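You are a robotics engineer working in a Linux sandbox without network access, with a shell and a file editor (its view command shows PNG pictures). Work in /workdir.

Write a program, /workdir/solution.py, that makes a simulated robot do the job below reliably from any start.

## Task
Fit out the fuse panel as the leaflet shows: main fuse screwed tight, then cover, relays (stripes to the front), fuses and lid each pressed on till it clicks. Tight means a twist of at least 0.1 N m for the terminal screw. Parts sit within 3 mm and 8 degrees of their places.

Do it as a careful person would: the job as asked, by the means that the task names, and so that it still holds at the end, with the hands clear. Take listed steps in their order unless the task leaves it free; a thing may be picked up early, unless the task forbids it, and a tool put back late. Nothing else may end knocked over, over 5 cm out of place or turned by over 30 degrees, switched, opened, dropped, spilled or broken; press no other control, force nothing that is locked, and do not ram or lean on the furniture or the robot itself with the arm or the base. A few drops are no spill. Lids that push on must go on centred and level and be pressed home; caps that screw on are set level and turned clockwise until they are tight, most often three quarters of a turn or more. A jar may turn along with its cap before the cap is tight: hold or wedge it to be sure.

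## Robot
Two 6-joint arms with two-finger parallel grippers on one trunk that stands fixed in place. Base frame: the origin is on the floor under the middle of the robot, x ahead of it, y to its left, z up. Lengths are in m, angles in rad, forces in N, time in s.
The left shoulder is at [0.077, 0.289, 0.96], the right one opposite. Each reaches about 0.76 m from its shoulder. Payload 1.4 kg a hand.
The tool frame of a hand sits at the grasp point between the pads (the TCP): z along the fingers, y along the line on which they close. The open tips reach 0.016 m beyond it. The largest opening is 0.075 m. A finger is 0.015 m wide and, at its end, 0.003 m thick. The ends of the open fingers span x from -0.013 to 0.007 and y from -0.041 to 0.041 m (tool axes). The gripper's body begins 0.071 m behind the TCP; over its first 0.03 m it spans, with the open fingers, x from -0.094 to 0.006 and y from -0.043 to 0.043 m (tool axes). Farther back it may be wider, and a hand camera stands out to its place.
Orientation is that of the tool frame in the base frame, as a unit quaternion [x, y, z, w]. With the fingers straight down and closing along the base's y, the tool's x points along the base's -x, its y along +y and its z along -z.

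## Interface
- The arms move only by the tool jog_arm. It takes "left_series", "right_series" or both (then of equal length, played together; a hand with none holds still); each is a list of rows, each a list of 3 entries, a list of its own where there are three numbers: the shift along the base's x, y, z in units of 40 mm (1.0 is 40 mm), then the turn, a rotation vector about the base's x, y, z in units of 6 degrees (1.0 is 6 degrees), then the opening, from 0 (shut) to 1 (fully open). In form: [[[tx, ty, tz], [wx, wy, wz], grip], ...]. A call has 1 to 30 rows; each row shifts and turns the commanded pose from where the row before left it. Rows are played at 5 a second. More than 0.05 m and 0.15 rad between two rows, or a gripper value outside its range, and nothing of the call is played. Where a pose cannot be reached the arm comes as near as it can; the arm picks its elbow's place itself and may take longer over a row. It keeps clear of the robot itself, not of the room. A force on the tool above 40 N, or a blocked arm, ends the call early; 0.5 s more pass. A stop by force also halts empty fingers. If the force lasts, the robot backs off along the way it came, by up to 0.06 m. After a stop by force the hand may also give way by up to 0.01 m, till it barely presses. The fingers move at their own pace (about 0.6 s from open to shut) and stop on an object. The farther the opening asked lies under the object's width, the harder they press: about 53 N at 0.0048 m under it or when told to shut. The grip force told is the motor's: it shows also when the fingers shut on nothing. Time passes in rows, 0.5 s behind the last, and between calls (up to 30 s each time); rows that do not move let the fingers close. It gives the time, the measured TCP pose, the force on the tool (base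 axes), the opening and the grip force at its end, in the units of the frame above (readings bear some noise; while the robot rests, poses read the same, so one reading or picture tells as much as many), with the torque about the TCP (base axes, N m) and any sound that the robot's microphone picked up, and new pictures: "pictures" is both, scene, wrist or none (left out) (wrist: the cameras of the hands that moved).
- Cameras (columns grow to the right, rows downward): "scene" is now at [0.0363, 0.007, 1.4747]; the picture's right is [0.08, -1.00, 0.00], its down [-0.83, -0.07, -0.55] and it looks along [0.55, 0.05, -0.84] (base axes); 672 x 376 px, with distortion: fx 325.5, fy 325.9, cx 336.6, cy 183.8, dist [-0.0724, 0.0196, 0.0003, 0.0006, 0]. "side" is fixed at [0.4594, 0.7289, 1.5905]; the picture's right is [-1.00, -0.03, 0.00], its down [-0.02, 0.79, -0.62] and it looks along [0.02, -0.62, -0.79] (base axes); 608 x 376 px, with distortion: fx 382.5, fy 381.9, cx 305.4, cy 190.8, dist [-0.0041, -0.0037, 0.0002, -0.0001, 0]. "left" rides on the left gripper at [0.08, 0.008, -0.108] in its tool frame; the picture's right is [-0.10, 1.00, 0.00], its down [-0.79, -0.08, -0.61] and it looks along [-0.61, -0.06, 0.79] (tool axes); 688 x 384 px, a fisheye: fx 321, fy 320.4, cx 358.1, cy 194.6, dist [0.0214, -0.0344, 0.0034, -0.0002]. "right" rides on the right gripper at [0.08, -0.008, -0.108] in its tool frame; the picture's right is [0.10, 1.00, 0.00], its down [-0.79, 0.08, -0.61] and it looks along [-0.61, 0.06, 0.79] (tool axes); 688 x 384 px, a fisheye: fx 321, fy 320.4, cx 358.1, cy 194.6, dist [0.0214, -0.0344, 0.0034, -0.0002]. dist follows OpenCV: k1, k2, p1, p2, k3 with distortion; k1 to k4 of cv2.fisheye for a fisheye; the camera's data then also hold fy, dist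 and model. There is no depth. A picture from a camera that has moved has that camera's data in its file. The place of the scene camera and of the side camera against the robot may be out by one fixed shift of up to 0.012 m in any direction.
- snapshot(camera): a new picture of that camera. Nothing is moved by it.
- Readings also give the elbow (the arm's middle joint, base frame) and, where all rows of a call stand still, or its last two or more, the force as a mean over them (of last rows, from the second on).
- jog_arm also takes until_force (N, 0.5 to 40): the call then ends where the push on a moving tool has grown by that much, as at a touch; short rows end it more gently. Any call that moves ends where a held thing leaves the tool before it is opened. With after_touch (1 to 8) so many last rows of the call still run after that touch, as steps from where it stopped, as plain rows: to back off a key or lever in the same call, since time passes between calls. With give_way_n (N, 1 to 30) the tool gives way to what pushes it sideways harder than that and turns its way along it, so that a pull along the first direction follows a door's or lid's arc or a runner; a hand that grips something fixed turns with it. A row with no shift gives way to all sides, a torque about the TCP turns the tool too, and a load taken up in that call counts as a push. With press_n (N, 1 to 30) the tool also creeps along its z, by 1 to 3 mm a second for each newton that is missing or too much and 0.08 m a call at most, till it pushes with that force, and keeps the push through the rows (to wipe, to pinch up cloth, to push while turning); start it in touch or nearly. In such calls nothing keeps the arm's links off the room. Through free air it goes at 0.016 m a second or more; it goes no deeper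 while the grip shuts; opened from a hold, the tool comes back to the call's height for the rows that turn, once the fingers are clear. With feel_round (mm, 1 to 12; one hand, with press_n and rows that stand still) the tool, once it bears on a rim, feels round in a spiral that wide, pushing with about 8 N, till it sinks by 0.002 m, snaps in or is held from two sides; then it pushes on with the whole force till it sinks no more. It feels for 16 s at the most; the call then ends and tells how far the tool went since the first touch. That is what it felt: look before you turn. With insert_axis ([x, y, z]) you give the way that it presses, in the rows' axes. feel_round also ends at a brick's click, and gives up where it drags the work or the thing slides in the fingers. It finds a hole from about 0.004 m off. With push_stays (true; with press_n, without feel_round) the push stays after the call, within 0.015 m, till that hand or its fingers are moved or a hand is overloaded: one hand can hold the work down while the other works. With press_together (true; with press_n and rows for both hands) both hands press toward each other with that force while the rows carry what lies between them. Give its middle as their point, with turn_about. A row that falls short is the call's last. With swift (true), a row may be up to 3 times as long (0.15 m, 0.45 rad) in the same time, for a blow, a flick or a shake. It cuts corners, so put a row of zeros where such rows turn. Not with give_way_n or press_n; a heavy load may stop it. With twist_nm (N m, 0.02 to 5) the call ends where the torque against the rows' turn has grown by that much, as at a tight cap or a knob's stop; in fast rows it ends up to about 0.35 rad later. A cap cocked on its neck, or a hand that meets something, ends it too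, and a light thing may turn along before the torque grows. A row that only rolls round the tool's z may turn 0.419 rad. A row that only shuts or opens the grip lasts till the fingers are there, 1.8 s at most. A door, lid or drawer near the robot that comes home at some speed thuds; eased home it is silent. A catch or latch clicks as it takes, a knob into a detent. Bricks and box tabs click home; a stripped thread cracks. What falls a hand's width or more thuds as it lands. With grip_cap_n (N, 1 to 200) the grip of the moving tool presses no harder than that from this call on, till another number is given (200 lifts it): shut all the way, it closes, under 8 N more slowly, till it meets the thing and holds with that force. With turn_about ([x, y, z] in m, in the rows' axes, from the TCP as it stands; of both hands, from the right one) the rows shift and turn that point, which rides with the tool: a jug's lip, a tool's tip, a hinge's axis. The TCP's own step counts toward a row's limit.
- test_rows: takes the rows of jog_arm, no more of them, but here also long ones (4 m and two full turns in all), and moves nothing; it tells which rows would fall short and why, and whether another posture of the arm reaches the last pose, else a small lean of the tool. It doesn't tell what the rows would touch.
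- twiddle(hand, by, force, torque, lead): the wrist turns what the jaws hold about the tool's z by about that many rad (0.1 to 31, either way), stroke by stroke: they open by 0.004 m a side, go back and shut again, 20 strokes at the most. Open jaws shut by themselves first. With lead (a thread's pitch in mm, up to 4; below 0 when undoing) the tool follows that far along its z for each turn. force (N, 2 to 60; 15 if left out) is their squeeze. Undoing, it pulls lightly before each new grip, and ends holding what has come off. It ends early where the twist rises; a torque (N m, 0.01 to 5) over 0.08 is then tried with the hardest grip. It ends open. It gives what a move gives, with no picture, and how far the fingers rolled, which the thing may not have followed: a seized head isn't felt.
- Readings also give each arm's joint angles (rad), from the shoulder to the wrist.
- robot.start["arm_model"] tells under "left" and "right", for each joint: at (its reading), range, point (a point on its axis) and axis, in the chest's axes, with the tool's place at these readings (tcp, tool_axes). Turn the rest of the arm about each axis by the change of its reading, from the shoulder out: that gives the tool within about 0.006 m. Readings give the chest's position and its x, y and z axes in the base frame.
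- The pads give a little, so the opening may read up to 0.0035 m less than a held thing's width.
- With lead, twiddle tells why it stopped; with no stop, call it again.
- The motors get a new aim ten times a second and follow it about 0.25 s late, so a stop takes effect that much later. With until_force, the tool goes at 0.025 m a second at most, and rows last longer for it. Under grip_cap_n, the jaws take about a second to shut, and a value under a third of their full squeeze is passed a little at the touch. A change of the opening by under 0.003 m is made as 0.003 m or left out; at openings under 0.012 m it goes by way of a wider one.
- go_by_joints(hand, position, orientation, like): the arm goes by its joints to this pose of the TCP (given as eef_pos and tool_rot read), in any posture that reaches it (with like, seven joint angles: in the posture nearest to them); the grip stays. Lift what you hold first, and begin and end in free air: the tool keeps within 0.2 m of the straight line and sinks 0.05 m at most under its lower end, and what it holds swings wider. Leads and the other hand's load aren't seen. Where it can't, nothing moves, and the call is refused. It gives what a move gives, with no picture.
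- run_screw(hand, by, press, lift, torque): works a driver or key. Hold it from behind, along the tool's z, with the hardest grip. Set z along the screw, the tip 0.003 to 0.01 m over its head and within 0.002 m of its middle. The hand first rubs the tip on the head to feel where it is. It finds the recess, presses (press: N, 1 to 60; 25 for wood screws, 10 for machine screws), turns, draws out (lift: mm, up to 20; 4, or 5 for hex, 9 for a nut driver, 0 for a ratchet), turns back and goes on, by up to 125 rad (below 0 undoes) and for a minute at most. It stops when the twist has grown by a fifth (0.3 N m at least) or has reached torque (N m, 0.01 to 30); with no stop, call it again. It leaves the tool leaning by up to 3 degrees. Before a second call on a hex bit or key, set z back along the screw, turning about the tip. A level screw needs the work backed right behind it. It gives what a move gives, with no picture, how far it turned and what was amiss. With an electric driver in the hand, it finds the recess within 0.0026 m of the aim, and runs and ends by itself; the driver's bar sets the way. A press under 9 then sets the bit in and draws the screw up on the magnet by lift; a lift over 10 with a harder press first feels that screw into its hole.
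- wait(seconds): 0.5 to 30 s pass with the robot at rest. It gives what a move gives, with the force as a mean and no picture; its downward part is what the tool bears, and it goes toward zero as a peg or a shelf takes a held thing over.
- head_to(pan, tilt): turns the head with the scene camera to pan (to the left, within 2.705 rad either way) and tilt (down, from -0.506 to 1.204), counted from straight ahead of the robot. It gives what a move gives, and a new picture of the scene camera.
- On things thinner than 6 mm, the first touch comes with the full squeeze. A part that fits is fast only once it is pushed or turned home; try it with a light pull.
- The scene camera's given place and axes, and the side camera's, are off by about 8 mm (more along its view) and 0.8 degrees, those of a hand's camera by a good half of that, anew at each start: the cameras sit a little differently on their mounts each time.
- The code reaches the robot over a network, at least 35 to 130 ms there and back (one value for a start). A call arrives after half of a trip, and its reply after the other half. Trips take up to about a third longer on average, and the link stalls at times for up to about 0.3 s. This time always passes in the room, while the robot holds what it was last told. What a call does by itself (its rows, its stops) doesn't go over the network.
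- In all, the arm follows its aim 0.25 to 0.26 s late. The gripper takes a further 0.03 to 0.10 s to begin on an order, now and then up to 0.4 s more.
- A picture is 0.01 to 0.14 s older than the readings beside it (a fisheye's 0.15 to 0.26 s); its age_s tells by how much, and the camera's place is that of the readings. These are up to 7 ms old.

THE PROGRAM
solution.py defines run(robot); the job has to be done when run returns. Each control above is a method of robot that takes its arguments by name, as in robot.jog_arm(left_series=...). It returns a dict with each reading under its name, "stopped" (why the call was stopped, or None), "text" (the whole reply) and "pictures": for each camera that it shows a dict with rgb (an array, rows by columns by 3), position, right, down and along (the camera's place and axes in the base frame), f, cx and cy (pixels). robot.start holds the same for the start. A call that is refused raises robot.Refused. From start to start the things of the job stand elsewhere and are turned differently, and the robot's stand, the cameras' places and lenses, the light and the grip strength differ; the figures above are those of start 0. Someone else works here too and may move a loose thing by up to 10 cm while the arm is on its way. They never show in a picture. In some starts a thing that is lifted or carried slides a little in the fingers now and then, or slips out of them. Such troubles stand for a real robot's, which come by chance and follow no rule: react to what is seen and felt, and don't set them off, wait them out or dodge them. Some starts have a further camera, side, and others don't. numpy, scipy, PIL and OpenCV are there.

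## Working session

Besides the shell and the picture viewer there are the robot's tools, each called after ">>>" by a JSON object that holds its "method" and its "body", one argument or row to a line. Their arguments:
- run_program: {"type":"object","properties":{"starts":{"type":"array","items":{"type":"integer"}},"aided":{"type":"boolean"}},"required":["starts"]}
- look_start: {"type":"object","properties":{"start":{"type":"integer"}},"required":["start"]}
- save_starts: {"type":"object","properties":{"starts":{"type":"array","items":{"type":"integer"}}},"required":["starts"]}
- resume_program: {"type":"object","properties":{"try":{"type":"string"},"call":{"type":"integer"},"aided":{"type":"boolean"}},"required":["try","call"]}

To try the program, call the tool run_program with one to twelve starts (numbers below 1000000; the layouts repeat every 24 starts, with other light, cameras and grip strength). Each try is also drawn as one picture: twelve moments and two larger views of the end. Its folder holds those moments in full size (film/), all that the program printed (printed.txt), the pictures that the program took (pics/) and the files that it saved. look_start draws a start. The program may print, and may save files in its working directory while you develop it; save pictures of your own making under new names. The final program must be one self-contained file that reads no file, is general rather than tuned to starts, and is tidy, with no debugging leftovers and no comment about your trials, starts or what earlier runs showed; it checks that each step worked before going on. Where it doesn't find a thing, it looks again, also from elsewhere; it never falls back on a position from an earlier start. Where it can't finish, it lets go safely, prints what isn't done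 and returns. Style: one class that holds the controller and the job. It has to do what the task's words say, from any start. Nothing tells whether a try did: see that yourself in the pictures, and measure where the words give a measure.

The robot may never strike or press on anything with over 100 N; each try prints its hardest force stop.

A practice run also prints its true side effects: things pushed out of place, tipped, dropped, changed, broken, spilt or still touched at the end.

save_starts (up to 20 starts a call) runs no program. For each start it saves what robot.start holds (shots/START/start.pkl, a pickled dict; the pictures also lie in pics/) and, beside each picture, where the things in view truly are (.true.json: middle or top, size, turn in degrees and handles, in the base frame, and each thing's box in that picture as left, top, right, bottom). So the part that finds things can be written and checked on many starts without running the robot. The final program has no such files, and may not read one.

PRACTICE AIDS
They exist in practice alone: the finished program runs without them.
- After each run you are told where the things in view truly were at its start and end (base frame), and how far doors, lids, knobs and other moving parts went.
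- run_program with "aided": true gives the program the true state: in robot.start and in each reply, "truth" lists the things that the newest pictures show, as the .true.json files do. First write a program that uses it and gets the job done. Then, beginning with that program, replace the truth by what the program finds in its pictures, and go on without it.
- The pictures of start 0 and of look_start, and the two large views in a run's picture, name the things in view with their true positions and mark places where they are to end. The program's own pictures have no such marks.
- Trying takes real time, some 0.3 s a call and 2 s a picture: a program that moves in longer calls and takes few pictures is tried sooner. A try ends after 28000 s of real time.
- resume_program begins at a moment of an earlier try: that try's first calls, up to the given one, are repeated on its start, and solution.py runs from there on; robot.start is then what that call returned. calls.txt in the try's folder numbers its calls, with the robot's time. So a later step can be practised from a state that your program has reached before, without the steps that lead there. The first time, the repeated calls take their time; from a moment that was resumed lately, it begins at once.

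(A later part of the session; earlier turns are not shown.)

```bash
cd /workdir; cat dev/ctl.py
```

```text
from models import *

CAMERA_MOUNT = {"right": frame((0.0800, -0.0077, -0.1070), turn((-0.534, -0.484, 1.4157))),
                "left": frame((0.0800, 0.0078, -0.1060), turn((-0.496, -0.547, 1.6020)))}
JITTER = spread(0.8, 0.17)
FUSE_RACK = (("orange", "green", "orange", "yellow"), ("yellow", "blue", "green", "red"))
RELAY_RACK = (("white", "blue"), ("white", "brown"))


class Trouble(Exception):
    pass


class Base:
    def __init__(self, robot):
        self.robot = robot
        self.now = robot.start
        self.grip = {hand: 1.0 for hand in SIDE}
        self.aim = {hand: self.reading(hand) for hand in SIDE}
        self.sag = {hand: np.zeros(6) for hand in SIDE}
        self.errors = {hand: ARM_GUESS.copy() for hand in SIDE}
        self.doubt = {hand: np.diag(ARM_DOUBT ** 2) for hand in SIDE}
        self.local = {hand: np.eye(4) for hand in SIDE}
        self.mount = dict(CAMERA_MOUNT)
        self.clicked = False
        self.learnt = set()
        self.things = {}
        self.add("panel", panel_model(), at=flat(z=PLATE))
        for name, part in (("fuse rack", rack_model(159.3)), ("relay rack", rack_model(119.6)), ("tray", tray_model()),
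                           ("cover", cover_model()), ("lid", lid_model()), ("stand", stand_model()),
                           ("leaflet", leaflet_model())):
            self.add(name, part, at=flat(z=TABLE))
        self.add("driver", driver_model(), "stand", flat(0, 0, 6.5 * MM))
        self.add("main fuse", main_fuse_model(), "tray", flat(0, 0, 20 * MM))
        for k, x in enumerate((22, -22)):
            self.add(f"screw {k}", screw_model(), "tray", flat(x * MM, -58 * MM, 23.5 * MM))
        for r, row in enumerate(FUSE_RACK):
            for c, colour in enumerate(row):
                self.add(f"fuse {r}{c}", fuse_model(colour), "fuse rack", flat(0.024 - 0.048 * r, 0.054 - 0.036 * c, 0.026))
        for r, row in enumerate(RELAY_RACK):
            for c, colour in enumerate(row):
                self.add(f"relay {r}{c}", relay_model(colour), "relay rack", flat(0.026 - 0.052 * r, 0.03 - 0.06 * c, 0.026, c * (2 * r - 1) * np.pi / 2))

    def note(self, *words):
        pass

    # ------------------------------------------------------------ what is where
    def add(self, name, part, on=None, at=None):
        self.things[name] = SimpleNamespace(name=name, model=part, on=on, at=at, surveyed=None, found=False)

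    def pose(self, name):
        if name is None or name in SIDE:
            return np.eye(4) if name is None else self.tool(name)
        return self.pose(self.things[name].on) @ self.things[name].at

    def root(self, name):
        on = self.things[name].on
        return name if on is None or on in SIDE else self.root(on)

    def attach(self, name, on, pose=None):
        thing = self.things[name]
        thing.on, thing.at = on, inverse(self.pose(on)) @ (self.pose(name) if pose is None else pose)

    def assembly(self, name, without=()):
        return joined((np.eye(4), self.things[name].model), *[(thing.at, self.assembly(thing.name, without))
                      for thing in self.things.values() if thing.on == name and thing.name not in without])

    def held(self, hand):
        return next((thing for thing in self.things.values() if thing.on == hand), None)

    def obstacles(self, without=()):
        return [(self.pose(name) @ inner, corners) for name, thing in self.things.items()
                if thing.on not in SIDE and name not in without for inner, corners in thing.model.bulk]

    # ------------------------------------------------------------ the arms
    def reading(self, hand):
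        return frame(self.now[f"{hand}_eef_pos"], Rotation.from_quat(self.now[f"{hand}_tool_rot"]).as_matrix())

    def opening(self, hand):
        return self.now[f"{hand}_opening"]

    def tool(self, hand):
        return self.local[hand] @ true_tool(hand, self.reading(hand), self.errors[hand])

    def as_read(self, hand, goal, rounds=3):
        """What the arm reads when its tool is truly at goal."""
        goal = read = inverse(self.local[hand]) @ goal
        for _ in range(rounds):
            read = nudged(read, gap(true_tool(hand, read, self.errors[hand]), goal))
        return read

    def play(self, hand, poses, still=0, look=False, **options):
        """Takes the hand's aim through poses (as read), one a row where a row can go that far."""
        path, pace = [self.aim[hand]], 3 if options.get("swift") else 1
        for pose in poses:
            path += straight(path[-1], pose, 0.048 * pace, 0.145 * pace)
        steps = [gap(a, b) for a, b in zip(path, path[1:])] + [np.zeros(6)] * max(still, look)
        rows = [[(step[:3] / 0.04).tolist(), (step[3:] / (6 * DEG)).tolist(), self.grip[hand]] for step in steps]
        self.aim[hand] = path[-1]
        while rows:
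            batch, rows = rows[:30], rows[30:]
            pictures = {"pictures": "wrist"} if look and not rows else {}
            self.now = self.robot.jog_arm(**{f"{hand}_series": batch}, **options, **pictures)
            self.clicked |= "snap" in self.now["text"] or "click" in self.now["text"]
            if self.now["stopped"]:
                self.aim[hand] = nudged(self.reading(hand), self.sag[hand])
                break
        return self.now["stopped"]

    def trim(self, hand, share):
        """Takes up a share of the gap that sag and friction leave between the aim and the arm."""
        change = share * gap(self.aim[hand], self.reading(hand))
        self.aim[hand], self.sag[hand] = nudged(self.aim[hand], change), self.sag[hand] + change

    def set_opening(self, hand, opening):
        self.grip[hand] = float(opening / FULL_OPENING)
        self.play(hand, [], 1)

    def move(self, hand, goal, step=0.02, trim=0.6, **options):
        self.trim(hand, trim)
        return self.play(hand, straight(self.aim[hand], self.as_read(hand, goal), step), **options)

    def miss(self, hand, goal, point=(0, 0, 0.016)):
        return gap(self.tool(hand) @ frame(point), goal @ frame(point))

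    def clearance(self, hand, tools, opening, boxes, load=None):
        points, room = hand_points(opening)
        if load is not None:
            extra = carry(load.at, box_points(load.model))
            points, room = np.vstack([points, extra]), np.r_[room, np.zeros(len(extra))]
        return min((distances(carry(tool, points), boxes) - room).min() for tool in tools)

    def travel(self, hand, goal, look=False):
        """Goes to goal over the top of whatever is in the way."""
        self.trim(hand, 0.7)
        start, end, boxes = self.aim[hand], self.as_read(hand, goal), self.obstacles()
        best = None
        for lift in (0, 0.015, 0.03, 0.05, 0.075, 0.1, 0.13):
            height = min(start[2, 3], end[2, 3]) + lift
            up, down = (raised(pose, max(height - pose[2, 3], 0)) for pose in (start, end))
            across = swept(hand, up, down)
            truly = [true_tool(hand, pose, self.errors[hand]) for pose in across]
            tools = [pose for a, b in zip(truly, truly[1:]) for pose in straight(a, b, 0.012)] or truly
            room = self.clearance(hand, tools, max(self.opening(hand), self.grip[hand] * FULL_OPENING), boxes, self.held(hand))
            if best is None or room > best[0]:
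                best = room, (straight(start, up) if height > start[2, 3] else []) + across + (straight(down, end) if height > end[2, 3] else [])
            if room > 0.02:
                break
        self.note("travel room", best[0] / MM, "lift", lift)
        path = [start]
        for pose in best[1]:
            path += straight(path[-1], arm_chain(hand, within_limits(hand, pose))[0], 0.045, 0.14)
        if self.play(hand, path[1:], look=look):
            raise Trouble(f"the {hand} arm was stopped on its way: {self.now['stopped']}")

    def park(self, hand):
        goal = leaning((0.25, -0.47 * SIDE[hand], 0.97))
        if np.linalg.norm(gap(self.tool(hand), goal)[:3]) > 0.05:
            self.travel(hand, goal)

    # ------------------------------------------------------------ seeing
    def wrist_view(self, hand):
        if hand not in (self.now.get("pictures") or ()):
            self.play(hand, [], look=True)
        view = make_view(self.now["pictures"][hand])
        view.hand, view.read, view.opening = hand, self.reading(hand), self.opening(hand)
        self.aim_view(view, self.tool(hand))
        hulls = hand_hulls(view.opening)
        view.shade = np.zeros(view.rgb.shape[:2], np.float32)
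        for hull in hulls:
            self.shade(view, carry(self.tool(hand), hull))
        return view

    def aim_view(self, view, tool):
        view.pose = tool @ self.mount[view.hand]
        view.blockers = [hull_solid(carry(tool, hull), 0.8 * MM) for hull in hand_hulls(view.opening)]

    def shade(self, view, points):
        middles = (points[:, None] + points[None]).reshape(-1, 3) / 2
        cv2.fillConvexPoly(view.shade, cv2.convexHull(np.round(project(view, middles)).astype(np.int32)), 1.0)

    def find_mount(self, hand):
        """Finds where the hand's camera truly sits, from the outline of the fingers in its pictures."""
        tool, doubt, found = np.eye(4), spread(6, 0.5), 0
        for opening in (0.075, 0.04, 0.02, 0.06, 0.03):
            self.grip[hand] = opening / FULL_OPENING
            self.play(hand, [], 2, look=True)
            view = self.wrist_view(hand)
            view.pose, view.blockers = CAMERA_MOUNT[hand], []
            shifts = [(0, 0, 0)] if found else [(0, 0, 0), *(np.vstack([np.eye(3), -np.eye(3)]) * 7 * MM)]
            fits = [fit_edges(view, finger_model(view.opening), tool, doubt, start=frame(shift) @ tool,
                              reaches=(4, 3, 2, 2) if found else (14, 10, 7, 5, 3, 2, 2)) for shift in shifts]
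            fit = max(fits, key=lambda fit: fit.match)
            self.note("mount", hand, fit.match, gap(np.eye(4), fit.pose) / MM)
            if fit.match > 0.65:
                tool, doubt, found = fit.pose, np.linalg.inv(np.linalg.inv(doubt) + fit.information), found + 1
            if found == 2:
                self.mount[hand] = inverse(tool) @ CAMERA_MOUNT[hand]
                return
        raise Trouble(f"the {hand} camera does not show the fingers")

    def survey(self):
        """Finds roughly, with the scene camera, the things that stand on the table."""
        for hand in SIDE:
            self.park(hand)
        self.now = self.robot.head_to(pan=0.0, tilt=0.95)
        view = make_view(self.now["pictures"]["scene"])
        view.shade = np.zeros(view.rgb.shape[:2], np.float32)
        for name in ("panel", "leaflet", "stand", "fuse rack", "relay rack", "tray", "cover", "lid"):
            thing, part = self.things[name], self.assembly(name)
            if thing.on is None and (thing.surveyed is None or name not in ("panel", "leaflet")):
                yaws = np.arange(-30, 31, 2) if name in ("panel", "leaflet") else np.arange(-90, 90, 6)
                around, span = flat(0.58, 0, thing.at[2, 3]), np.array([0.33, 0.56])
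                if thing.surveyed is not None:
                    around, span = thing.at, 0.14
                pose, score = search(view, part, around, span, yaws * DEG, 3 * MM)
                self.note("survey", name, pose[:2, 3], yaw_of(pose) / DEG, score)
                if thing.surveyed is None or np.linalg.norm(gap(thing.surveyed, pose)[:2]) > 0.008:
                    thing.at, thing.surveyed, thing.found = pose, pose, False
            for inner, corners in part.bulk:
                self.shade(view, carry(self.pose(name) @ inner, np.array(np.meshgrid(*corners.T)).reshape(3, -1).T))

    def blockers(self, without):
        return [planes for name, thing in self.things.items() if name not in without and self.root(name) not in without
                and name not in ("leaflet",) for planes in solids_of(thing.model, self.pose(name), -0.5 * MM)]

    def locate(self, view, name, without=(), span=None, learn=True):
        """Fits a thing that stands on the table to a hand's picture, and learns from it how the arm errs."""
        hand, thing, part = view.hand, self.things[name], self.assembly(name, without)
        errors, before = self.errors[hand], self.local[hand]
        self.local[hand] = np.eye(4)
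        tool = true_tool(hand, view.read, errors)
        self.aim_view(view, tool)
        slopes = np.array([gap(tool, true_tool(hand, view.read, errors + 1e-6 * row)) / 1e-6 for row in np.eye(len(errors))]).T
        blockers = self.blockers([name]) + [planes for other in without for planes in solids_of(self.things[other].model, self.pose(other), -1 * MM)]
        starts = [(thing.at, (5, 4, 3, 2, 2))]
        if span:
            yaws = yaw_of(thing.at) + (np.arange(-6, 7, 2) if name == "panel" else np.arange(-45, 46, 5)) * DEG
            for height in (-0.012, 0, 0.012) if name == "panel" else (0,):
                starts.append((search(view, self.assembly(name), raised(thing.at, height), span, yaws, 2 * MM)[0], (12, 9, 6, 4, 3, 2, 2)))
        best = None
        for start, reaches in starts:
            prior = thing.at if name == "panel" else start
            over = lever(tool[:3, 3], prior[:3, 3])
            doubt = over @ (slopes @ self.doubt[hand] @ slopes.T + JITTER) @ over.T
            if name != "panel":
                doubt += spread(np.array([6, 6, 0.2]), np.array([0.1, 0.1, 4]))
            fit = fit_edges(view, part, prior, doubt, blockers, start, reaches)
            if best is None or fit.count * fit.match > best[0].count * best[0].match:
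                best = fit, prior, over, doubt
        fit, prior, over, doubt = best
        self.note("locate", name, fit.match, fit.count, gap(thing.at, fit.pose)[:3] / MM, gap(thing.at, fit.pose)[3:] / DEG)
        self.shown(view, part, fit.pose, blockers)
        if fit.match < 0.5 or fit.count < 30:
            self.local[hand] = before
            self.aim_view(view, self.tool(hand))
            return False
        gain = learn * self.doubt[hand] @ (over @ slopes).T @ np.linalg.inv(doubt)
        self.errors[hand] = errors - gain @ gap(prior, fit.pose)
        self.doubt[hand] = self.doubt[hand] - gain @ (doubt - np.linalg.inv(np.linalg.inv(doubt) + fit.information)) @ gain.T
        seen = true_tool(hand, view.read, self.errors[hand]) @ inverse(tool) @ fit.pose
        if name != "panel":
            thing.at = flat(seen[0, 3], seen[1, 3], thing.at[2, 3], yaw_of(seen))
        self.local[hand] = thing.at @ inverse(seen)
        self.aim_view(view, self.tool(hand))
        return True

    def shown(self, view, part, pose, blockers=()):
        pass

    def reachable(self, hand, goal):
        return joint_margin(hand, self.as_read(hand, goal, 1))

    def learn_arm(self, hand):
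        """Looks at the panel from a few sides."""
        panel, side, learnt = self.pose("panel"), SIDE[hand], 0
        for x, y, z, heading, tilt in ((-30, 20, 140, 10, 10), (-10, 40, 90, 45, 25), (-10, 60, 70, -25, 30), (0, 20, 60, 20, 45),
                                       (-60, 0, 170, 0, 15), (-40, 80, 110, 30, 20), (-20, 0, 100, 0, 30)):
            place = carry(panel, np.array([x, -side * y, z]) * MM)
            goal = next((pose for pose in (leaning(place, side * heading * DEG, (tilt + more) * DEG) for more in range(0, 40, 5))
                         if self.reachable(hand, pose) > 0.1), None)
            if goal is None:
                continue
            self.travel(hand, goal, look=True)
            learnt += self.locate(self.wrist_view(hand), "panel", span=0.05 if learnt < 2 else None)
            if learnt == 4:
                self.learnt.add(hand)
                return
        raise Trouble(f"the {hand} camera does not find the panel")
```

```bash
cd /workdir; cat dev/core.py
```

```text
import itertools
from types import SimpleNamespace

import cv2
import numpy as np
from scipy.spatial import ConvexHull
from scipy.spatial.transform import Rotation

MM = 1e-3
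DEG = np.pi / 180
TABLE = 0.740
SIDE = {"right": 1, "left": -1}


# ---------------------------------------------------------------- rigid motions
def turn(vector):
    return cv2.Rodrigues(np.asarray(vector, float))[0]


def frame(position=(0, 0, 0), rotation=None):
    pose = np.eye(4)
    pose[:3, 3] = position
    if rotation is not None:
        pose[:3, :3] = rotation
    return pose


def flat(x=0.0, y=0.0, z=0.0, yaw=0.0):
    return frame((x, y, z), turn((0, 0, yaw)))


def inverse(pose):
    return frame(-pose[:3, :3].T @ pose[:3, 3], pose[:3, :3].T)


def carry(pose, points):
    return np.asarray(points, float) @ pose[:3, :3].T + pose[:3, 3]


def yaw_of(pose):
    return np.arctan2(pose[1, 0] - pose[0, 1], pose[0, 0] + pose[1, 1])


def wrap(angle, period=2 * np.pi):
    return (angle + period / 2) % period - period / 2


def nudged(pose, step):
    """The pose shifted by step[:3] and turned about its own origin by step[3:], in base axes."""
    return frame(pose[:3, 3] + step[:3], turn(step[3:]) @ pose[:3, :3])


def gap(start, end):
    """The step that nudges start into end."""
    rotation = Rotation.from_matrix(end[:3, :3] @ start[:3, :3].T).as_rotvec()
    return np.r_[end[:3, 3] - start[:3, 3], rotation]


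def lever(origin, point):
    """Turns a nudge about origin into the same motion as a nudge about point."""
    matrix = np.eye(6)
    matrix[:3, 3:] = np.cross(np.eye(3), point - origin).T
    return matrix


def spread(shift, angle, axes=np.eye(3)):
    """The covariance of a nudge, from its sizes in mm and degrees along the given axes."""
    both = np.kron(np.eye(2), axes)
    return both @ np.diag(np.r_[np.ones(3) * shift * MM, np.ones(3) * angle * DEG] ** 2) @ both.T


def raised(pose, height):
    return flat(z=height) @ pose


def leaning(position, yaw=0.0, tilt=0.0):
    """A tool pose with a level closing line whose fingers lean by tilt toward the heading yaw."""
    return frame(position, turn((0, 0, yaw)) @ turn((0, np.pi - tilt, 0)))


# ---------------------------------------------------------------- the arm
UPPER_ARM, FOREARM, FOREARM_BEND, WRIST = 0.264, 0.25224, 0.2402, 0.0739
SHOULDER_OUT, TCP_IN_WRIST = 0.02, np.array([0.0442, 0.0, 0.1664])
JOINT_LOW = np.array([-2.5, -1.5, 0.42, -1.45, 0.1, -2.0])
JOINT_HIGH = np.array([2.9, 2.0, 3.0, 1.45, 3.04, 2.0])
STIFFNESS = np.array([300.0, 330.0, 300.0, 22.0, 18.0, 18.0])


def arm_base(hand):
    return np.array([0.06, -0.3 * SIDE[hand], 0.96])


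def arm_chain(hand, q):
    """The tool pose, and a point and the axis of each of the six joints."""
    side = SIDE[hand]
    swing = turn((0, 0, side * q[0]))
    pitches = np.array([q[1], q[1] + q[2] - FOREARM_BEND, q[1] + q[2] + q[3]])
    links = np.c_[np.sin(pitches), np.zeros(3), np.cos(pitches)] * [[UPPER_ARM], [FOREARM], [WRIST]]
    points = np.cumsum(np.vstack([(0, 0, 0), (SHOULDER_OUT, 0, 0), links, (0, 0, 0)]), axis=0)
    points = points @ swing.T + arm_base(hand)
    wrist = swing @ turn((0, pitches[2], 0))
    tool = wrist @ turn((side * (q[4] - np.pi / 2), 0, 0)) @ turn((0, 0, side * q[5]))
    axes = np.array([(0, 0, side), *[swing[:, 1]] * 3, side * wrist[:, 0], side * tool[:, 2]])
    return frame(points[5] + tool @ TCP_IN_WRIST, tool), points, axes


def arm_joints(hand, pose):
    """The joint angles for a tool pose. Beyond the arm's reach the elbow's angle falls under its limit."""
    side = SIDE[hand]
    wrist = pose[:3, 3] - pose[:3, :3] @ TCP_IN_WRIST - arm_base(hand)
    swing = np.arctan2(wrist[1], wrist[0])
    tool = turn((0, 0, -swing)) @ pose[:3, :3]
    pitch = np.arctan2(tool[0, 2], tool[2, 2]) % (2 * np.pi)
    out = np.hypot(wrist[0], wrist[1]) - SHOULDER_OUT - WRIST * np.sin(pitch)
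    up = wrist[2] - WRIST * np.cos(pitch)
    cosine = (out ** 2 + up ** 2 - UPPER_ARM ** 2 - FOREARM ** 2) / (2 * UPPER_ARM * FOREARM)
    bend = np.arccos(np.clip(cosine, -1, 1)) - max(cosine - 1, 0)
    shoulder = np.arctan2(out, up) - np.arctan2(FOREARM * np.sin(bend), UPPER_ARM + FOREARM * np.cos(bend))
    elbow = bend + FOREARM_BEND
    return np.array([side * swing, shoulder, elbow, pitch - shoulder - elbow,
                     np.pi / 2 - side * np.arcsin(np.clip(tool[1, 2], -1, 1)),
                     side * np.arctan2(tool[1, 0], tool[1, 1])])


def joint_margin(hand, pose):
    """How far, in rad, the joint that is nearest to its limit is from it."""
    q = arm_joints(hand, pose)
    return min((q - JOINT_LOW).min(), (JOINT_HIGH - q).min())


def pushing(hand, read, point, force):
    """The aim at which the soft arm, held at the pose read, pushes on point (in the tool's axes) with force."""
    q = arm_joints(hand, read)
    pose, points, axes = arm_chain(hand, q)
    torques = (axes * np.cross(carry(pose, point) - points, force)).sum(1)
    return arm_chain(hand, q + torques / STIFFNESS)[0] @ inverse(pose) @ read


def gravity_torques(pose, points, axes):
    centres = np.array([(points[1] + points[2]) / 2, (points[2] + points[3]) / 2, (points[3] + points[4]) / 2,
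                        points[4], points[5] + 0.07 * pose[:3, 2]])
    masses = np.triu(np.tile([1.4, 1.0, 0.45, 0.4, 0.7], (6, 1)), -1)
    levers = masses @ centres - masses.sum(1)[:, None] * points
    return 9.81 * (levers[:, 0] * axes[:, 1] - levers[:, 1] * axes[:, 0])


# What may be amiss between an arm's readings and its true pose: the shift and turn of its foot,
# the zero of each joint, and the sag of each joint per N m.
ARM_DOUBT = np.r_[[15 * MM] * 3, 0.3 * DEG, 0.3 * DEG, 1.0 * DEG,
                  np.array([1.0, 1.0, 1.0, 2.5, 2.0, 1.5]) * DEG, 1e-6, 0.001, 0.002, 0.008, 0.02, 1e-6]
ARM_GUESS = np.r_[np.zeros(12), 0, 0.0005, 0.0005, 0.008, 0.02, 0]


def true_tool(hand, read, errors):
    q = arm_joints(hand, read)
    pose, points, axes = arm_chain(hand, q)
    bent = arm_chain(hand, q + errors[6:12] + errors[12:18] * gravity_torques(pose, points, axes))[0]
    foot = frame(arm_base(hand))
    return nudged(foot, errors[:6]) @ inverse(foot) @ bent @ inverse(pose) @ read


# ---------------------------------------------------------------- cameras
def make_view(picture):
    axes = np.array([picture["right"], picture["down"], picture["along"]], float).T
    left, _, right = np.linalg.svd(axes)
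    return SimpleNamespace(rgb=picture["rgb"].astype(np.float32), pose=frame(picture["position"], left @ right),
                           focal=np.array([picture["f"], picture["fy"]]), dist=np.array(picture["dist"], float),
                           centre=np.array([picture["cx"], picture["cy"]]), fisheye=picture["model"] == "fisheye",
                           blockers=[])


def project(view, points):
    local = (points - view.pose[:3, 3]) @ view.pose[:3, :3]
    k = view.dist
    radius = np.hypot(local[..., 0], local[..., 1]) + 1e-12
    if view.fisheye:
        angle = np.minimum(np.arctan2(radius, local[..., 2]), 1.5)
        square = angle ** 2
        scale = angle * (1 + square * (k[0] + square * (k[1] + square * (k[2] + square * k[3])))) / radius
    else:
        tangent = np.minimum(radius / np.maximum(local[..., 2], 1e-6), 2.0)
        square = tangent ** 2
        scale = tangent * (1 + square * (k[0] + square * (k[1] + square * k[4]))) / radius
    return local[..., :2] * scale[..., None] * view.focal + view.centre


def in_picture(view, pixels, border=4):
    size = np.array(view.rgb.shape[1::-1])
    inside = np.all((pixels > border) & (pixels < size - 1 - border), axis=-1)
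    if view.fisheye:
        inside &= np.linalg.norm((pixels - view.centre) / view.focal, axis=-1) < 0.98
    return inside


def sample(image, pixels):
    pixels = pixels.astype(np.float32)
    return cv2.remap(image, pixels[..., 0], pixels[..., 1], cv2.INTER_LINEAR, borderMode=cv2.BORDER_REPLICATE)


# ---------------------------------------------------------------- models made of boxes
def box(x, y, z):
    """Corner to corner, from ranges in mm; a single number is a width about zero."""
    return np.array([(-v / 2, v / 2) if np.isscalar(v) else v for v in (x, y, z)], float).T * MM


def solid(pose, corners):
    """A box as the planes [normal, offset] that bound it."""
    normals = np.vstack([-pose[:3, :3].T, pose[:3, :3].T])
    return np.c_[normals, np.r_[-corners[0], corners[1]] + normals @ pose[:3, 3]]


def hidden(eye, points, solids, slack=0.6 * MM):
    """Which points lie behind one of the convex solids, seen from eye."""
    rays = points - eye
    end = 1 - slack / np.linalg.norm(rays, axis=1)
    covered = np.zeros(len(points), bool)
    for planes in solids:
        speed = rays @ planes[:, :3].T
        when = (planes[:, 3] - planes[:, :3] @ eye) / np.where(np.abs(speed) < 1e-12, 1e-12, speed)
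        enter = np.where(speed < 0, when, 0).max(1)
        leave = np.where(speed >= 0, when, np.inf).min(1)
        covered |= (enter < leave) & (enter < end)
    return covered


def line_marks(start, end, inward=(0, 0, 0), step=2 * MM, trim=0.8 * MM):
    """Rows of [point, tangent, direction to the darker side or zeros] along an edge."""
    length = np.linalg.norm(end - start)
    tangent = (end - start) / length
    count = int(np.clip((length - 2 * trim) / step, 1, 24))
    along = trim + (np.arange(count) + 0.5) / count * (length - 2 * trim)
    return np.c_[start + along[:, None] * tangent, np.tile(np.r_[tangent, inward], (count, 1))]


def box_marks(corners, foot=True):
    marks = []
    for axis in range(3):
        for first in (0, 1):
            for second in (0, 1):
                start = corners[0].copy()
                start[(axis + 1) % 3] = corners[first, (axis + 1) % 3]
                start[(axis + 2) % 3] = corners[second, (axis + 2) % 3]
                end = start.copy()
                end[axis] = corners[1, axis]
                if foot or end[2] > corners[0, 2]:
                    marks.append(line_marks(start, end))
    return np.vstack(marks)


def patch_marks(corners, dark=1):
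    """The rim of a level rectangle that is darker (or, with -1, lighter) than what is round it."""
    (x0, y0, _), (x1, y1, z) = corners
    rim = np.array([(x0, y0, z), (x1, y0, z), (x1, y1, z), (x0, y1, z)])
    inward = dark * np.array([(0, 1, 0), (-1, 0, 0), (0, -1, 0), (1, 0, 0)])
    return np.vstack([line_marks(rim[i], rim[(i + 1) % 4], inward[i], trim=0.5 * MM) for i in range(4)])


def ring_marks(x, y, z, radius, dark=1, count=12):
    angles = np.arange(count) * 2 * np.pi / count
    out = np.c_[np.cos(angles), np.sin(angles), np.zeros(count)]
    return np.c_[(np.array([x, y, z]) + radius * out) * MM, np.cross((0, 0, 1), out), -dark * out]


def painted(colour, corners, counts=(4, 2, 2), weight=1.0, inset=1.2 * MM):
    """Spots (colour, point, weight) spread through a box."""
    inset = np.minimum(inset, (corners[1] - corners[0]) / 2)
    lines = [np.linspace(high, low, n) for low, high, n in zip(corners[0] + inset, corners[1] - inset, counts)]
    points = np.stack(np.meshgrid(*lines), axis=-1).reshape(-1, 3)
    return [(colour, point, weight / len(points)) for point in points]


ROUND = 90


def round_marks(profile, power):
    """Marks all over a body whose section is a rounded square; profile holds rows of height and width in mm."""
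    heights = np.arange(profile[0][0], profile[-1][0], 1.5)
    angles = np.arange(ROUND) * 2 * np.pi / ROUND
    section = np.c_[np.cos(angles), np.sin(angles)]
    section /= np.linalg.norm(section, power, axis=1)[:, None]
    across = np.interp(heights, *np.transpose(profile))[:, None, None] / 2 * section
    points = np.dstack([across, np.repeat(heights[:, None], len(angles), 1)]) * MM
    up, around = np.gradient(points, axis=0), np.roll(points, -1, 1) - np.roll(points, 1, 1)
    return np.dstack([points, *(v / np.linalg.norm(v, axis=2)[..., None] for v in (up, np.cross(up, around), around))])


def model(boxes=(), marks=(), plain=(), spots=(), shell=(), contour=np.zeros((0, 9))):
    """Boxes whose edges show, further marks, boxes that only hide things, spots of colour,
    boxes that only fill space, and marks that show only where they lie on the outline."""
    rows = [box_marks(corners) for corners in boxes] + list(marks)
    return SimpleNamespace(marks=np.vstack(rows + [np.zeros((0, 9))]), contour=contour, spots=list(spots),
                           boxes=[(np.eye(4), corners) for corners in (*boxes, *plain)],
                           bulk=[(np.eye(4), corners) for corners in (*boxes, *plain, *shell)])


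def joined(*placed):
    """One model from (pose, model) pairs."""
    whole = model(spots=[(colour, carry(pose, point), weight) for pose, part in placed for colour, point, weight in part.spots])
    for pose, part in placed:
        for key in ("marks", "contour"):
            rows = (getattr(part, key).reshape(-1, 3) @ pose[:3, :3].T).reshape(-1, 9) + np.r_[pose[:3, 3], np.zeros(6)]
            setattr(whole, key, np.vstack([getattr(whole, key), rows]))
        for key in ("boxes", "bulk"):
            getattr(whole, key).extend((pose @ inner, corners) for inner, corners in getattr(part, key))
    return whole


def solids_of(part, pose, shrink=0.0):
    return [solid(pose @ inner, corners + [[shrink], [-shrink]]) for inner, corners in part.boxes]


def visible_marks(view, part, pose, blockers=()):
    rings = part.contour.reshape(-1, ROUND, 9)
    facing = ((rings[..., :3] - carry(inverse(pose), view.pose[:3, 3])) * rings[..., 6:]).sum(2) > 0
    marks = np.vstack([part.marks, rings[facing != np.roll(facing, 1, 1)] * np.repeat([1, 1, 0], 3)])
    points = carry(pose, marks[:, :3])
    shown = in_picture(view, project(view, points))
    solids = solids_of(part, pose, 0.1 * MM) + list(view.blockers) + list(blockers)
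    shown[shown] = ~hidden(view.pose[:3, 3], points[shown], solids)
    return marks[shown]


def edge_profiles(view, marks, pose, reach):
    """Across each mark: its pixel, its normal in the picture, and how much like an edge each half pixel is."""
    points = carry(pose, marks[:, :3])
    pixels = project(view, points)
    along = project(view, points + 1e-4 * marks[:, 3:6] @ pose[:3, :3].T) - pixels
    along /= np.linalg.norm(along, axis=1)[:, None] + 1e-12
    normals = along[:, ::-1] * [1, -1]
    darker = np.sign(((project(view, points + 1e-4 * marks[:, 6:] @ pose[:3, :3].T) - pixels) * normals).sum(1))
    offsets = np.arange(-2 * reach - 2, 2 * reach + 3) / 2
    line = pixels[:, None] + offsets[:, None] * normals[:, None]
    colours = sum(sample(view.rgb, line + shift * along[:, None]) for shift in (-1.2, 0, 1.2)) / 3
    change = (colours[:, 4:] - colours[:, :-4]) / (0.5 * (colours[:, 4:] + colours[:, :-4]).mean(2)[..., None] + 25)
    strength = np.where(darker[:, None] == 0, np.sqrt((change ** 2).mean(2)),
                        np.maximum(-darker[:, None] * change.mean(2), 0))
    return pixels, normals, offsets[2:-2], strength


def pixel_slopes(view, marks, pose, normals):
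    """How each mark moves along its normal with each of the six components of a nudge."""
    points = carry(pose, marks[:, :3])
    pixels = project(view, points)
    slopes = np.stack([((project(view, points + 1e-5 * axis) - pixels) * normals).sum(1) / 1e-5
                       for axis in np.eye(3)], axis=1)
    return np.c_[slopes, np.cross(points - pose[:3, 3], slopes)]


def fit_edges(view, part, prior, doubt, blockers=(), start=None, reaches=(5, 4, 3, 2, 2)):
    """The pose near prior (doubt: its 6 x 6 covariance) at which the model's edges lie on the picture's."""
    pose = prior if start is None else start
    stiffness = np.linalg.inv(doubt)
    result = SimpleNamespace(pose=pose, match=0.0, count=0, information=np.zeros((6, 6)))
    for reach in reaches:
        marks = visible_marks(view, part, pose, blockers)
        if len(marks) < 6:
            return result
        _, normals, offsets, strength = edge_profiles(view, marks, pose, reach)
        peaks = (strength[:, 1:-1] >= strength[:, :-2]) & (strength[:, 1:-1] > strength[:, 2:])
        liking = peaks * np.sqrt(strength[:, 1:-1]) * np.exp(-0.5 * (offsets[1:-1] / (0.8 * reach)) ** 2)
        best, rows = liking.argmax(1) + 1, np.arange(len(marks))
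        before, top, after = (strength[rows, best + k] for k in (-1, 0, 1))
        found = offsets[best] + 0.25 * (before - after) / np.minimum(before - 2 * top + after, -1e-9)
        trust = peaks.any(1) * np.clip((top - 0.03) / 0.12, 0, 1)
        slopes = pixel_slopes(view, marks, pose, normals)
        step, off_prior = np.zeros(6), gap(pose, prior)
        for width in (reach, reach / 2, reach / 4, reach / 4):
            weights = trust / (1 + ((found - slopes @ step) / width) ** 2) ** 2
            information = slopes.T @ (slopes * weights[:, None])
            step = np.linalg.solve(information + stiffness, slopes.T @ (weights * found) + stiffness @ off_prior)
        pose = nudged(pose, step)
        agree = (trust > 0.15) & (np.abs(found - slopes @ step) < 0.8)
        result = SimpleNamespace(pose=pose, match=agree.mean(), count=int(agree.sum()), information=information)
    return result


# ---------------------------------------------------------------- finding things by colour
# Hue and its width in degrees, then the ranges of saturation and brightness, all against the table's colour.
COLOURS = {
    "red": (31, 13, 0.35, 9, 0.15, 9), "orange": (57, 11, 0.45, 9, 0.2, 9), "yellow": (80, 12, 0.25, 9, 0.2, 9),
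    "green": (148, 35, 0.2, 9, 0.1, 9), "blue": (-102, 20, 0.25, 9, 0.15, 9), "purple": (-52, 28, 0.18, 9, 0.15, 9),
    "brown": (42, 20, 0.09, 0.7, 0.1, 0.85), "wood": (59, 22, 0.08, 0.42, 0.45, 9),
    "white": (-105, 60, 0.035, 0.22, 0.9, 9), "grey": (-105, 35, 0.07, 0.28, 0.75, 9),
    "slate": (-105, 45, 0.05, 0.3, 0.12, 0.72), "dark": (0, 1e4, -1, 0.45, 0.01, 0.66),
    "tint": (-120, 80, 0.008, 0.075, 0.6, 1.15), "table": (0, 1e4, -1, 0.04, 0.75, 1.35),
}


def table_colour(view):
    grid = np.stack(np.meshgrid(np.arange(0.3, 0.9, 0.01), np.arange(-0.55, 0.55, 0.01), TABLE), axis=-1)[:, :, 0]
    pixels = project(view, grid)
    colours = sample(view.rgb, pixels)[in_picture(view, pixels)] + 1
    green, blue = colours[:, 1] / colours[:, 0], colours[:, 2] / colours[:, 0]
    beige = (colours[:, 0] > 70) & (green > 0.83) & (green < 1.06) & (blue / green > 0.72) & (blue / green < 0.93)
    return np.median(colours[beige], axis=0) if beige.sum() > 20 else np.array([165.0, 152.0, 127.0])


def likeness(view, colour, rgb=None):
    """How well, from 0 to 1, each pixel of the picture (or each of the given colours) has the named colour."""
    ratio = ((view.rgb if rgb is None else rgb) + 2) / table_colour(view).astype(np.float32)
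    red, green, blue = np.moveaxis(ratio, -1, 0) / ratio.sum(-1)
    across, up = 1.5 * (red - green), 0.866 * (red + green - 2 * blue)
    hue, width, low, high, dim, bright = COLOURS[colour]
    strength, light = np.hypot(across, up), ratio.max(-1)
    inside = np.minimum.reduce([(strength - low) / (0.4 * abs(low)), (high - strength) / (0.4 * high),
                                (light - dim) / (0.3 * dim), (bright - light) / (0.3 * bright)])
    return np.clip(inside + 0.5, 0, 1) * np.exp(-(wrap(np.arctan2(up, across) / DEG - hue, 360) / width) ** 4)


def search(view, part, around, span, yaws, cell):
    """The level pose within span of around at which the part's spots meet their colours best, and how well."""
    radius = int(max(np.hypot(*point[:2]) for _, point, _ in part.spots) / cell) + 1
    steps = (np.ones(2) * span / cell).astype(int)
    xs, ys = (around[k, 3] + cell * np.arange(-n - radius, n + radius + 1) for k, n in enumerate(steps))
    spots = [(colour, round(point[2] + around[2, 3], 3), point, weight) for colour, point, weight in part.spots]
    images = {colour: likeness(view, colour).astype(np.float32) for colour in {spot[0] for spot in spots}}
    maps = {}
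    for height in {spot[1] for spot in spots}:
        grid = np.stack(np.meshgrid(xs, ys, height, indexing="ij"), axis=-1)[:, :, 0]
        pixels = project(view, grid)
        seen = in_picture(view, pixels) & (sample(view.shade, pixels) < 0.5)
        for colour in {spot[0] for spot in spots if spot[1] == height}:
            maps[colour, height] = np.where(seen, sample(images[colour], pixels), np.float32(0.3))
    best, pose = -1.0, around
    for yaw in yaws:
        score, rotation = np.zeros(2 * steps + 1, np.float32), turn((0, 0, yaw))
        for colour, height, point, weight in spots:
            i, j = radius + np.round(rotation[:2] @ point / cell).astype(int)
            score += np.float32(weight) * maps[colour, height][i:i + score.shape[0], j:j + score.shape[1]]
        score = cv2.GaussianBlur(score, (0, 0), 0.8)
        if score.max() > best:
            i, j = np.unravel_index(score.argmax(), score.shape)
            best, pose = score.max(), flat(xs[radius + i], ys[radius + j], around[2, 3], yaw)
    return pose, best / sum(spot[3] for spot in spots)


# ---------------------------------------------------------------- the hand
FULL_OPENING = 75 * MM
FINGER_PROFILE = [(16, -6, 2.7), (-11, -33, 7.4), (-45, -67, 21.5), (-60, -82, 25.0)]  # z, far x, thickness


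def finger_corners(opening, side, levels):
    return np.array([(x, side * (opening / MM / 2 + y), z) for z, far, thick in levels
                     for x in (6, far) for y in (0, thick)]) * MM


def finger_model(opening):
    """The outline of the fingers as the hand's camera sees it."""
    marks = []
    for side in (1, -1):
        tip, knee, shoulder, inner, heel, back = (
            np.array([x, side * (opening / MM / 2 + y), z]) * MM for x, y, z in
            ((6, 2.64, 16), (6, 7.35, -10.95), (6, 21.5, -45), (6, 0, 16), (-6, 0, 16), (-46, 1.75, -30)))
        marks += [line_marks(tip, knee, (0, -side, 0), 1.5 * MM, 1.5 * MM),
                  line_marks(knee, shoulder, (0, -side, 0), trim=1.5 * MM),
                  line_marks(heel, back, (0, side, 0), trim=2 * MM),
                  line_marks(inner, heel, (0, side, 0), 1.5 * MM, 1.5 * MM),
                  line_marks(inner, tip, (0, 0, -1), 0.6 * MM, 0.5 * MM)]
    return model(marks=marks)


def hand_hulls(opening):
    """The corners of the convex pieces that make up the fingers and the gripper's body."""
    fingers = [finger_corners(opening, side, FINGER_PROFILE[k:k + 2]) for side in (1, -1) for k in range(3)]
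    return fingers + [np.array([(x, y, z) for x in (-94, 10) for y in (-62, 62) for z in (-101, -57)]) * MM]


def hull_solid(points, grown=0.0):
    planes = np.unique(ConvexHull(points).equations.round(6), axis=0)
    return np.c_[planes[:, :3], grown - planes[:, 3]]


def hand_points(opening):
    """Points all over the fingers, the gripper, the wrist and the camera, and the room that each of them wants."""
    points = []
    for z in (17.3, 15, 12, 9, 6, 2, -3, -11, -22, -34, -45, -60):
        far, thick = (np.interp(-z, [-row[0] for row in FINGER_PROFILE], [row[k] for row in FINGER_PROFILE]) for k in (1, 2))
        points += [(x, side * (opening / MM / 2 + y), z) for side in (1, -1) for x in np.linspace(far, 6, 6)
                   for y in (0, thick)]
    points += [(x, y, z) for x in np.linspace(-94, 10, 5) for y in np.linspace(-62, 62, 6) for z in (-60, -100)]
    points += [(-44 + 46 * np.cos(a), 46 * np.sin(a), z) for a in np.arange(8) * np.pi / 4 for z in (-135, -170, -205)]
    points += [(x, y, z) for x in (72, 86, 100) for y in (-22, 0, 22) for z in (-102, -116, -130)]
    points += [(x, 0, -120) for x in (20, 35, 50, 65)]
    points = np.array(points) * MM
    return points, np.clip((-points[:, 2] - 10 * MM) * 0.08, 0, 7 * MM)


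def box_points(part):
    return np.array([carry(inner, point) for inner, corners in part.bulk
                     for _, point, _ in painted(None, corners, np.ceil((corners[1] - corners[0]) / 0.02).astype(int) + 1, inset=0)])


def distances(points, boxes):
    """How far each point is from the table and the nearest of the (pose, corners) boxes; below zero inside."""
    poses, corners = (np.array(column) for column in zip(*boxes))
    local = np.einsum("bpi,bij->bpj", points - poses[:, None, :3, 3], poses[:, :3, :3])
    outside = np.maximum(corners[:, None, 0] - local, local - corners[:, None, 1])
    away = np.linalg.norm(np.maximum(outside, 0), axis=2) + np.minimum(outside.max(2), 0)
    return np.minimum(away.min(0), points[:, 2] - TABLE)


def straight(start, end, step=0.03, angle=0.12):
    change = gap(start, end)
    count = int(max(np.linalg.norm(change[:3]) / step, np.linalg.norm(change[3:]) / angle)) + 1
    return [nudged(start, change * k / count) for k in range(1, count + 1)]


def within_limits(hand, pose):
    return np.clip(arm_joints(hand, pose), JOINT_LOW + 0.03, JOINT_HIGH - 0.03)


def swept(hand, start, end):
    """The poses, a row apart, on the way along which all joints turn evenly."""
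    first, last = within_limits(hand, start), within_limits(hand, end)
    for count in range(1, 200):
        poses = [arm_chain(hand, first + (last - first) * k / count)[0] for k in range(count + 1)]
        steps = np.array([gap(a, b) for a, b in zip(poses, poses[1:])])
        if np.linalg.norm(steps[:, :3], axis=1).max() < 0.036 and np.linalg.norm(steps[:, 3:], axis=1).max() < 0.125:
            return poses[1:]
```

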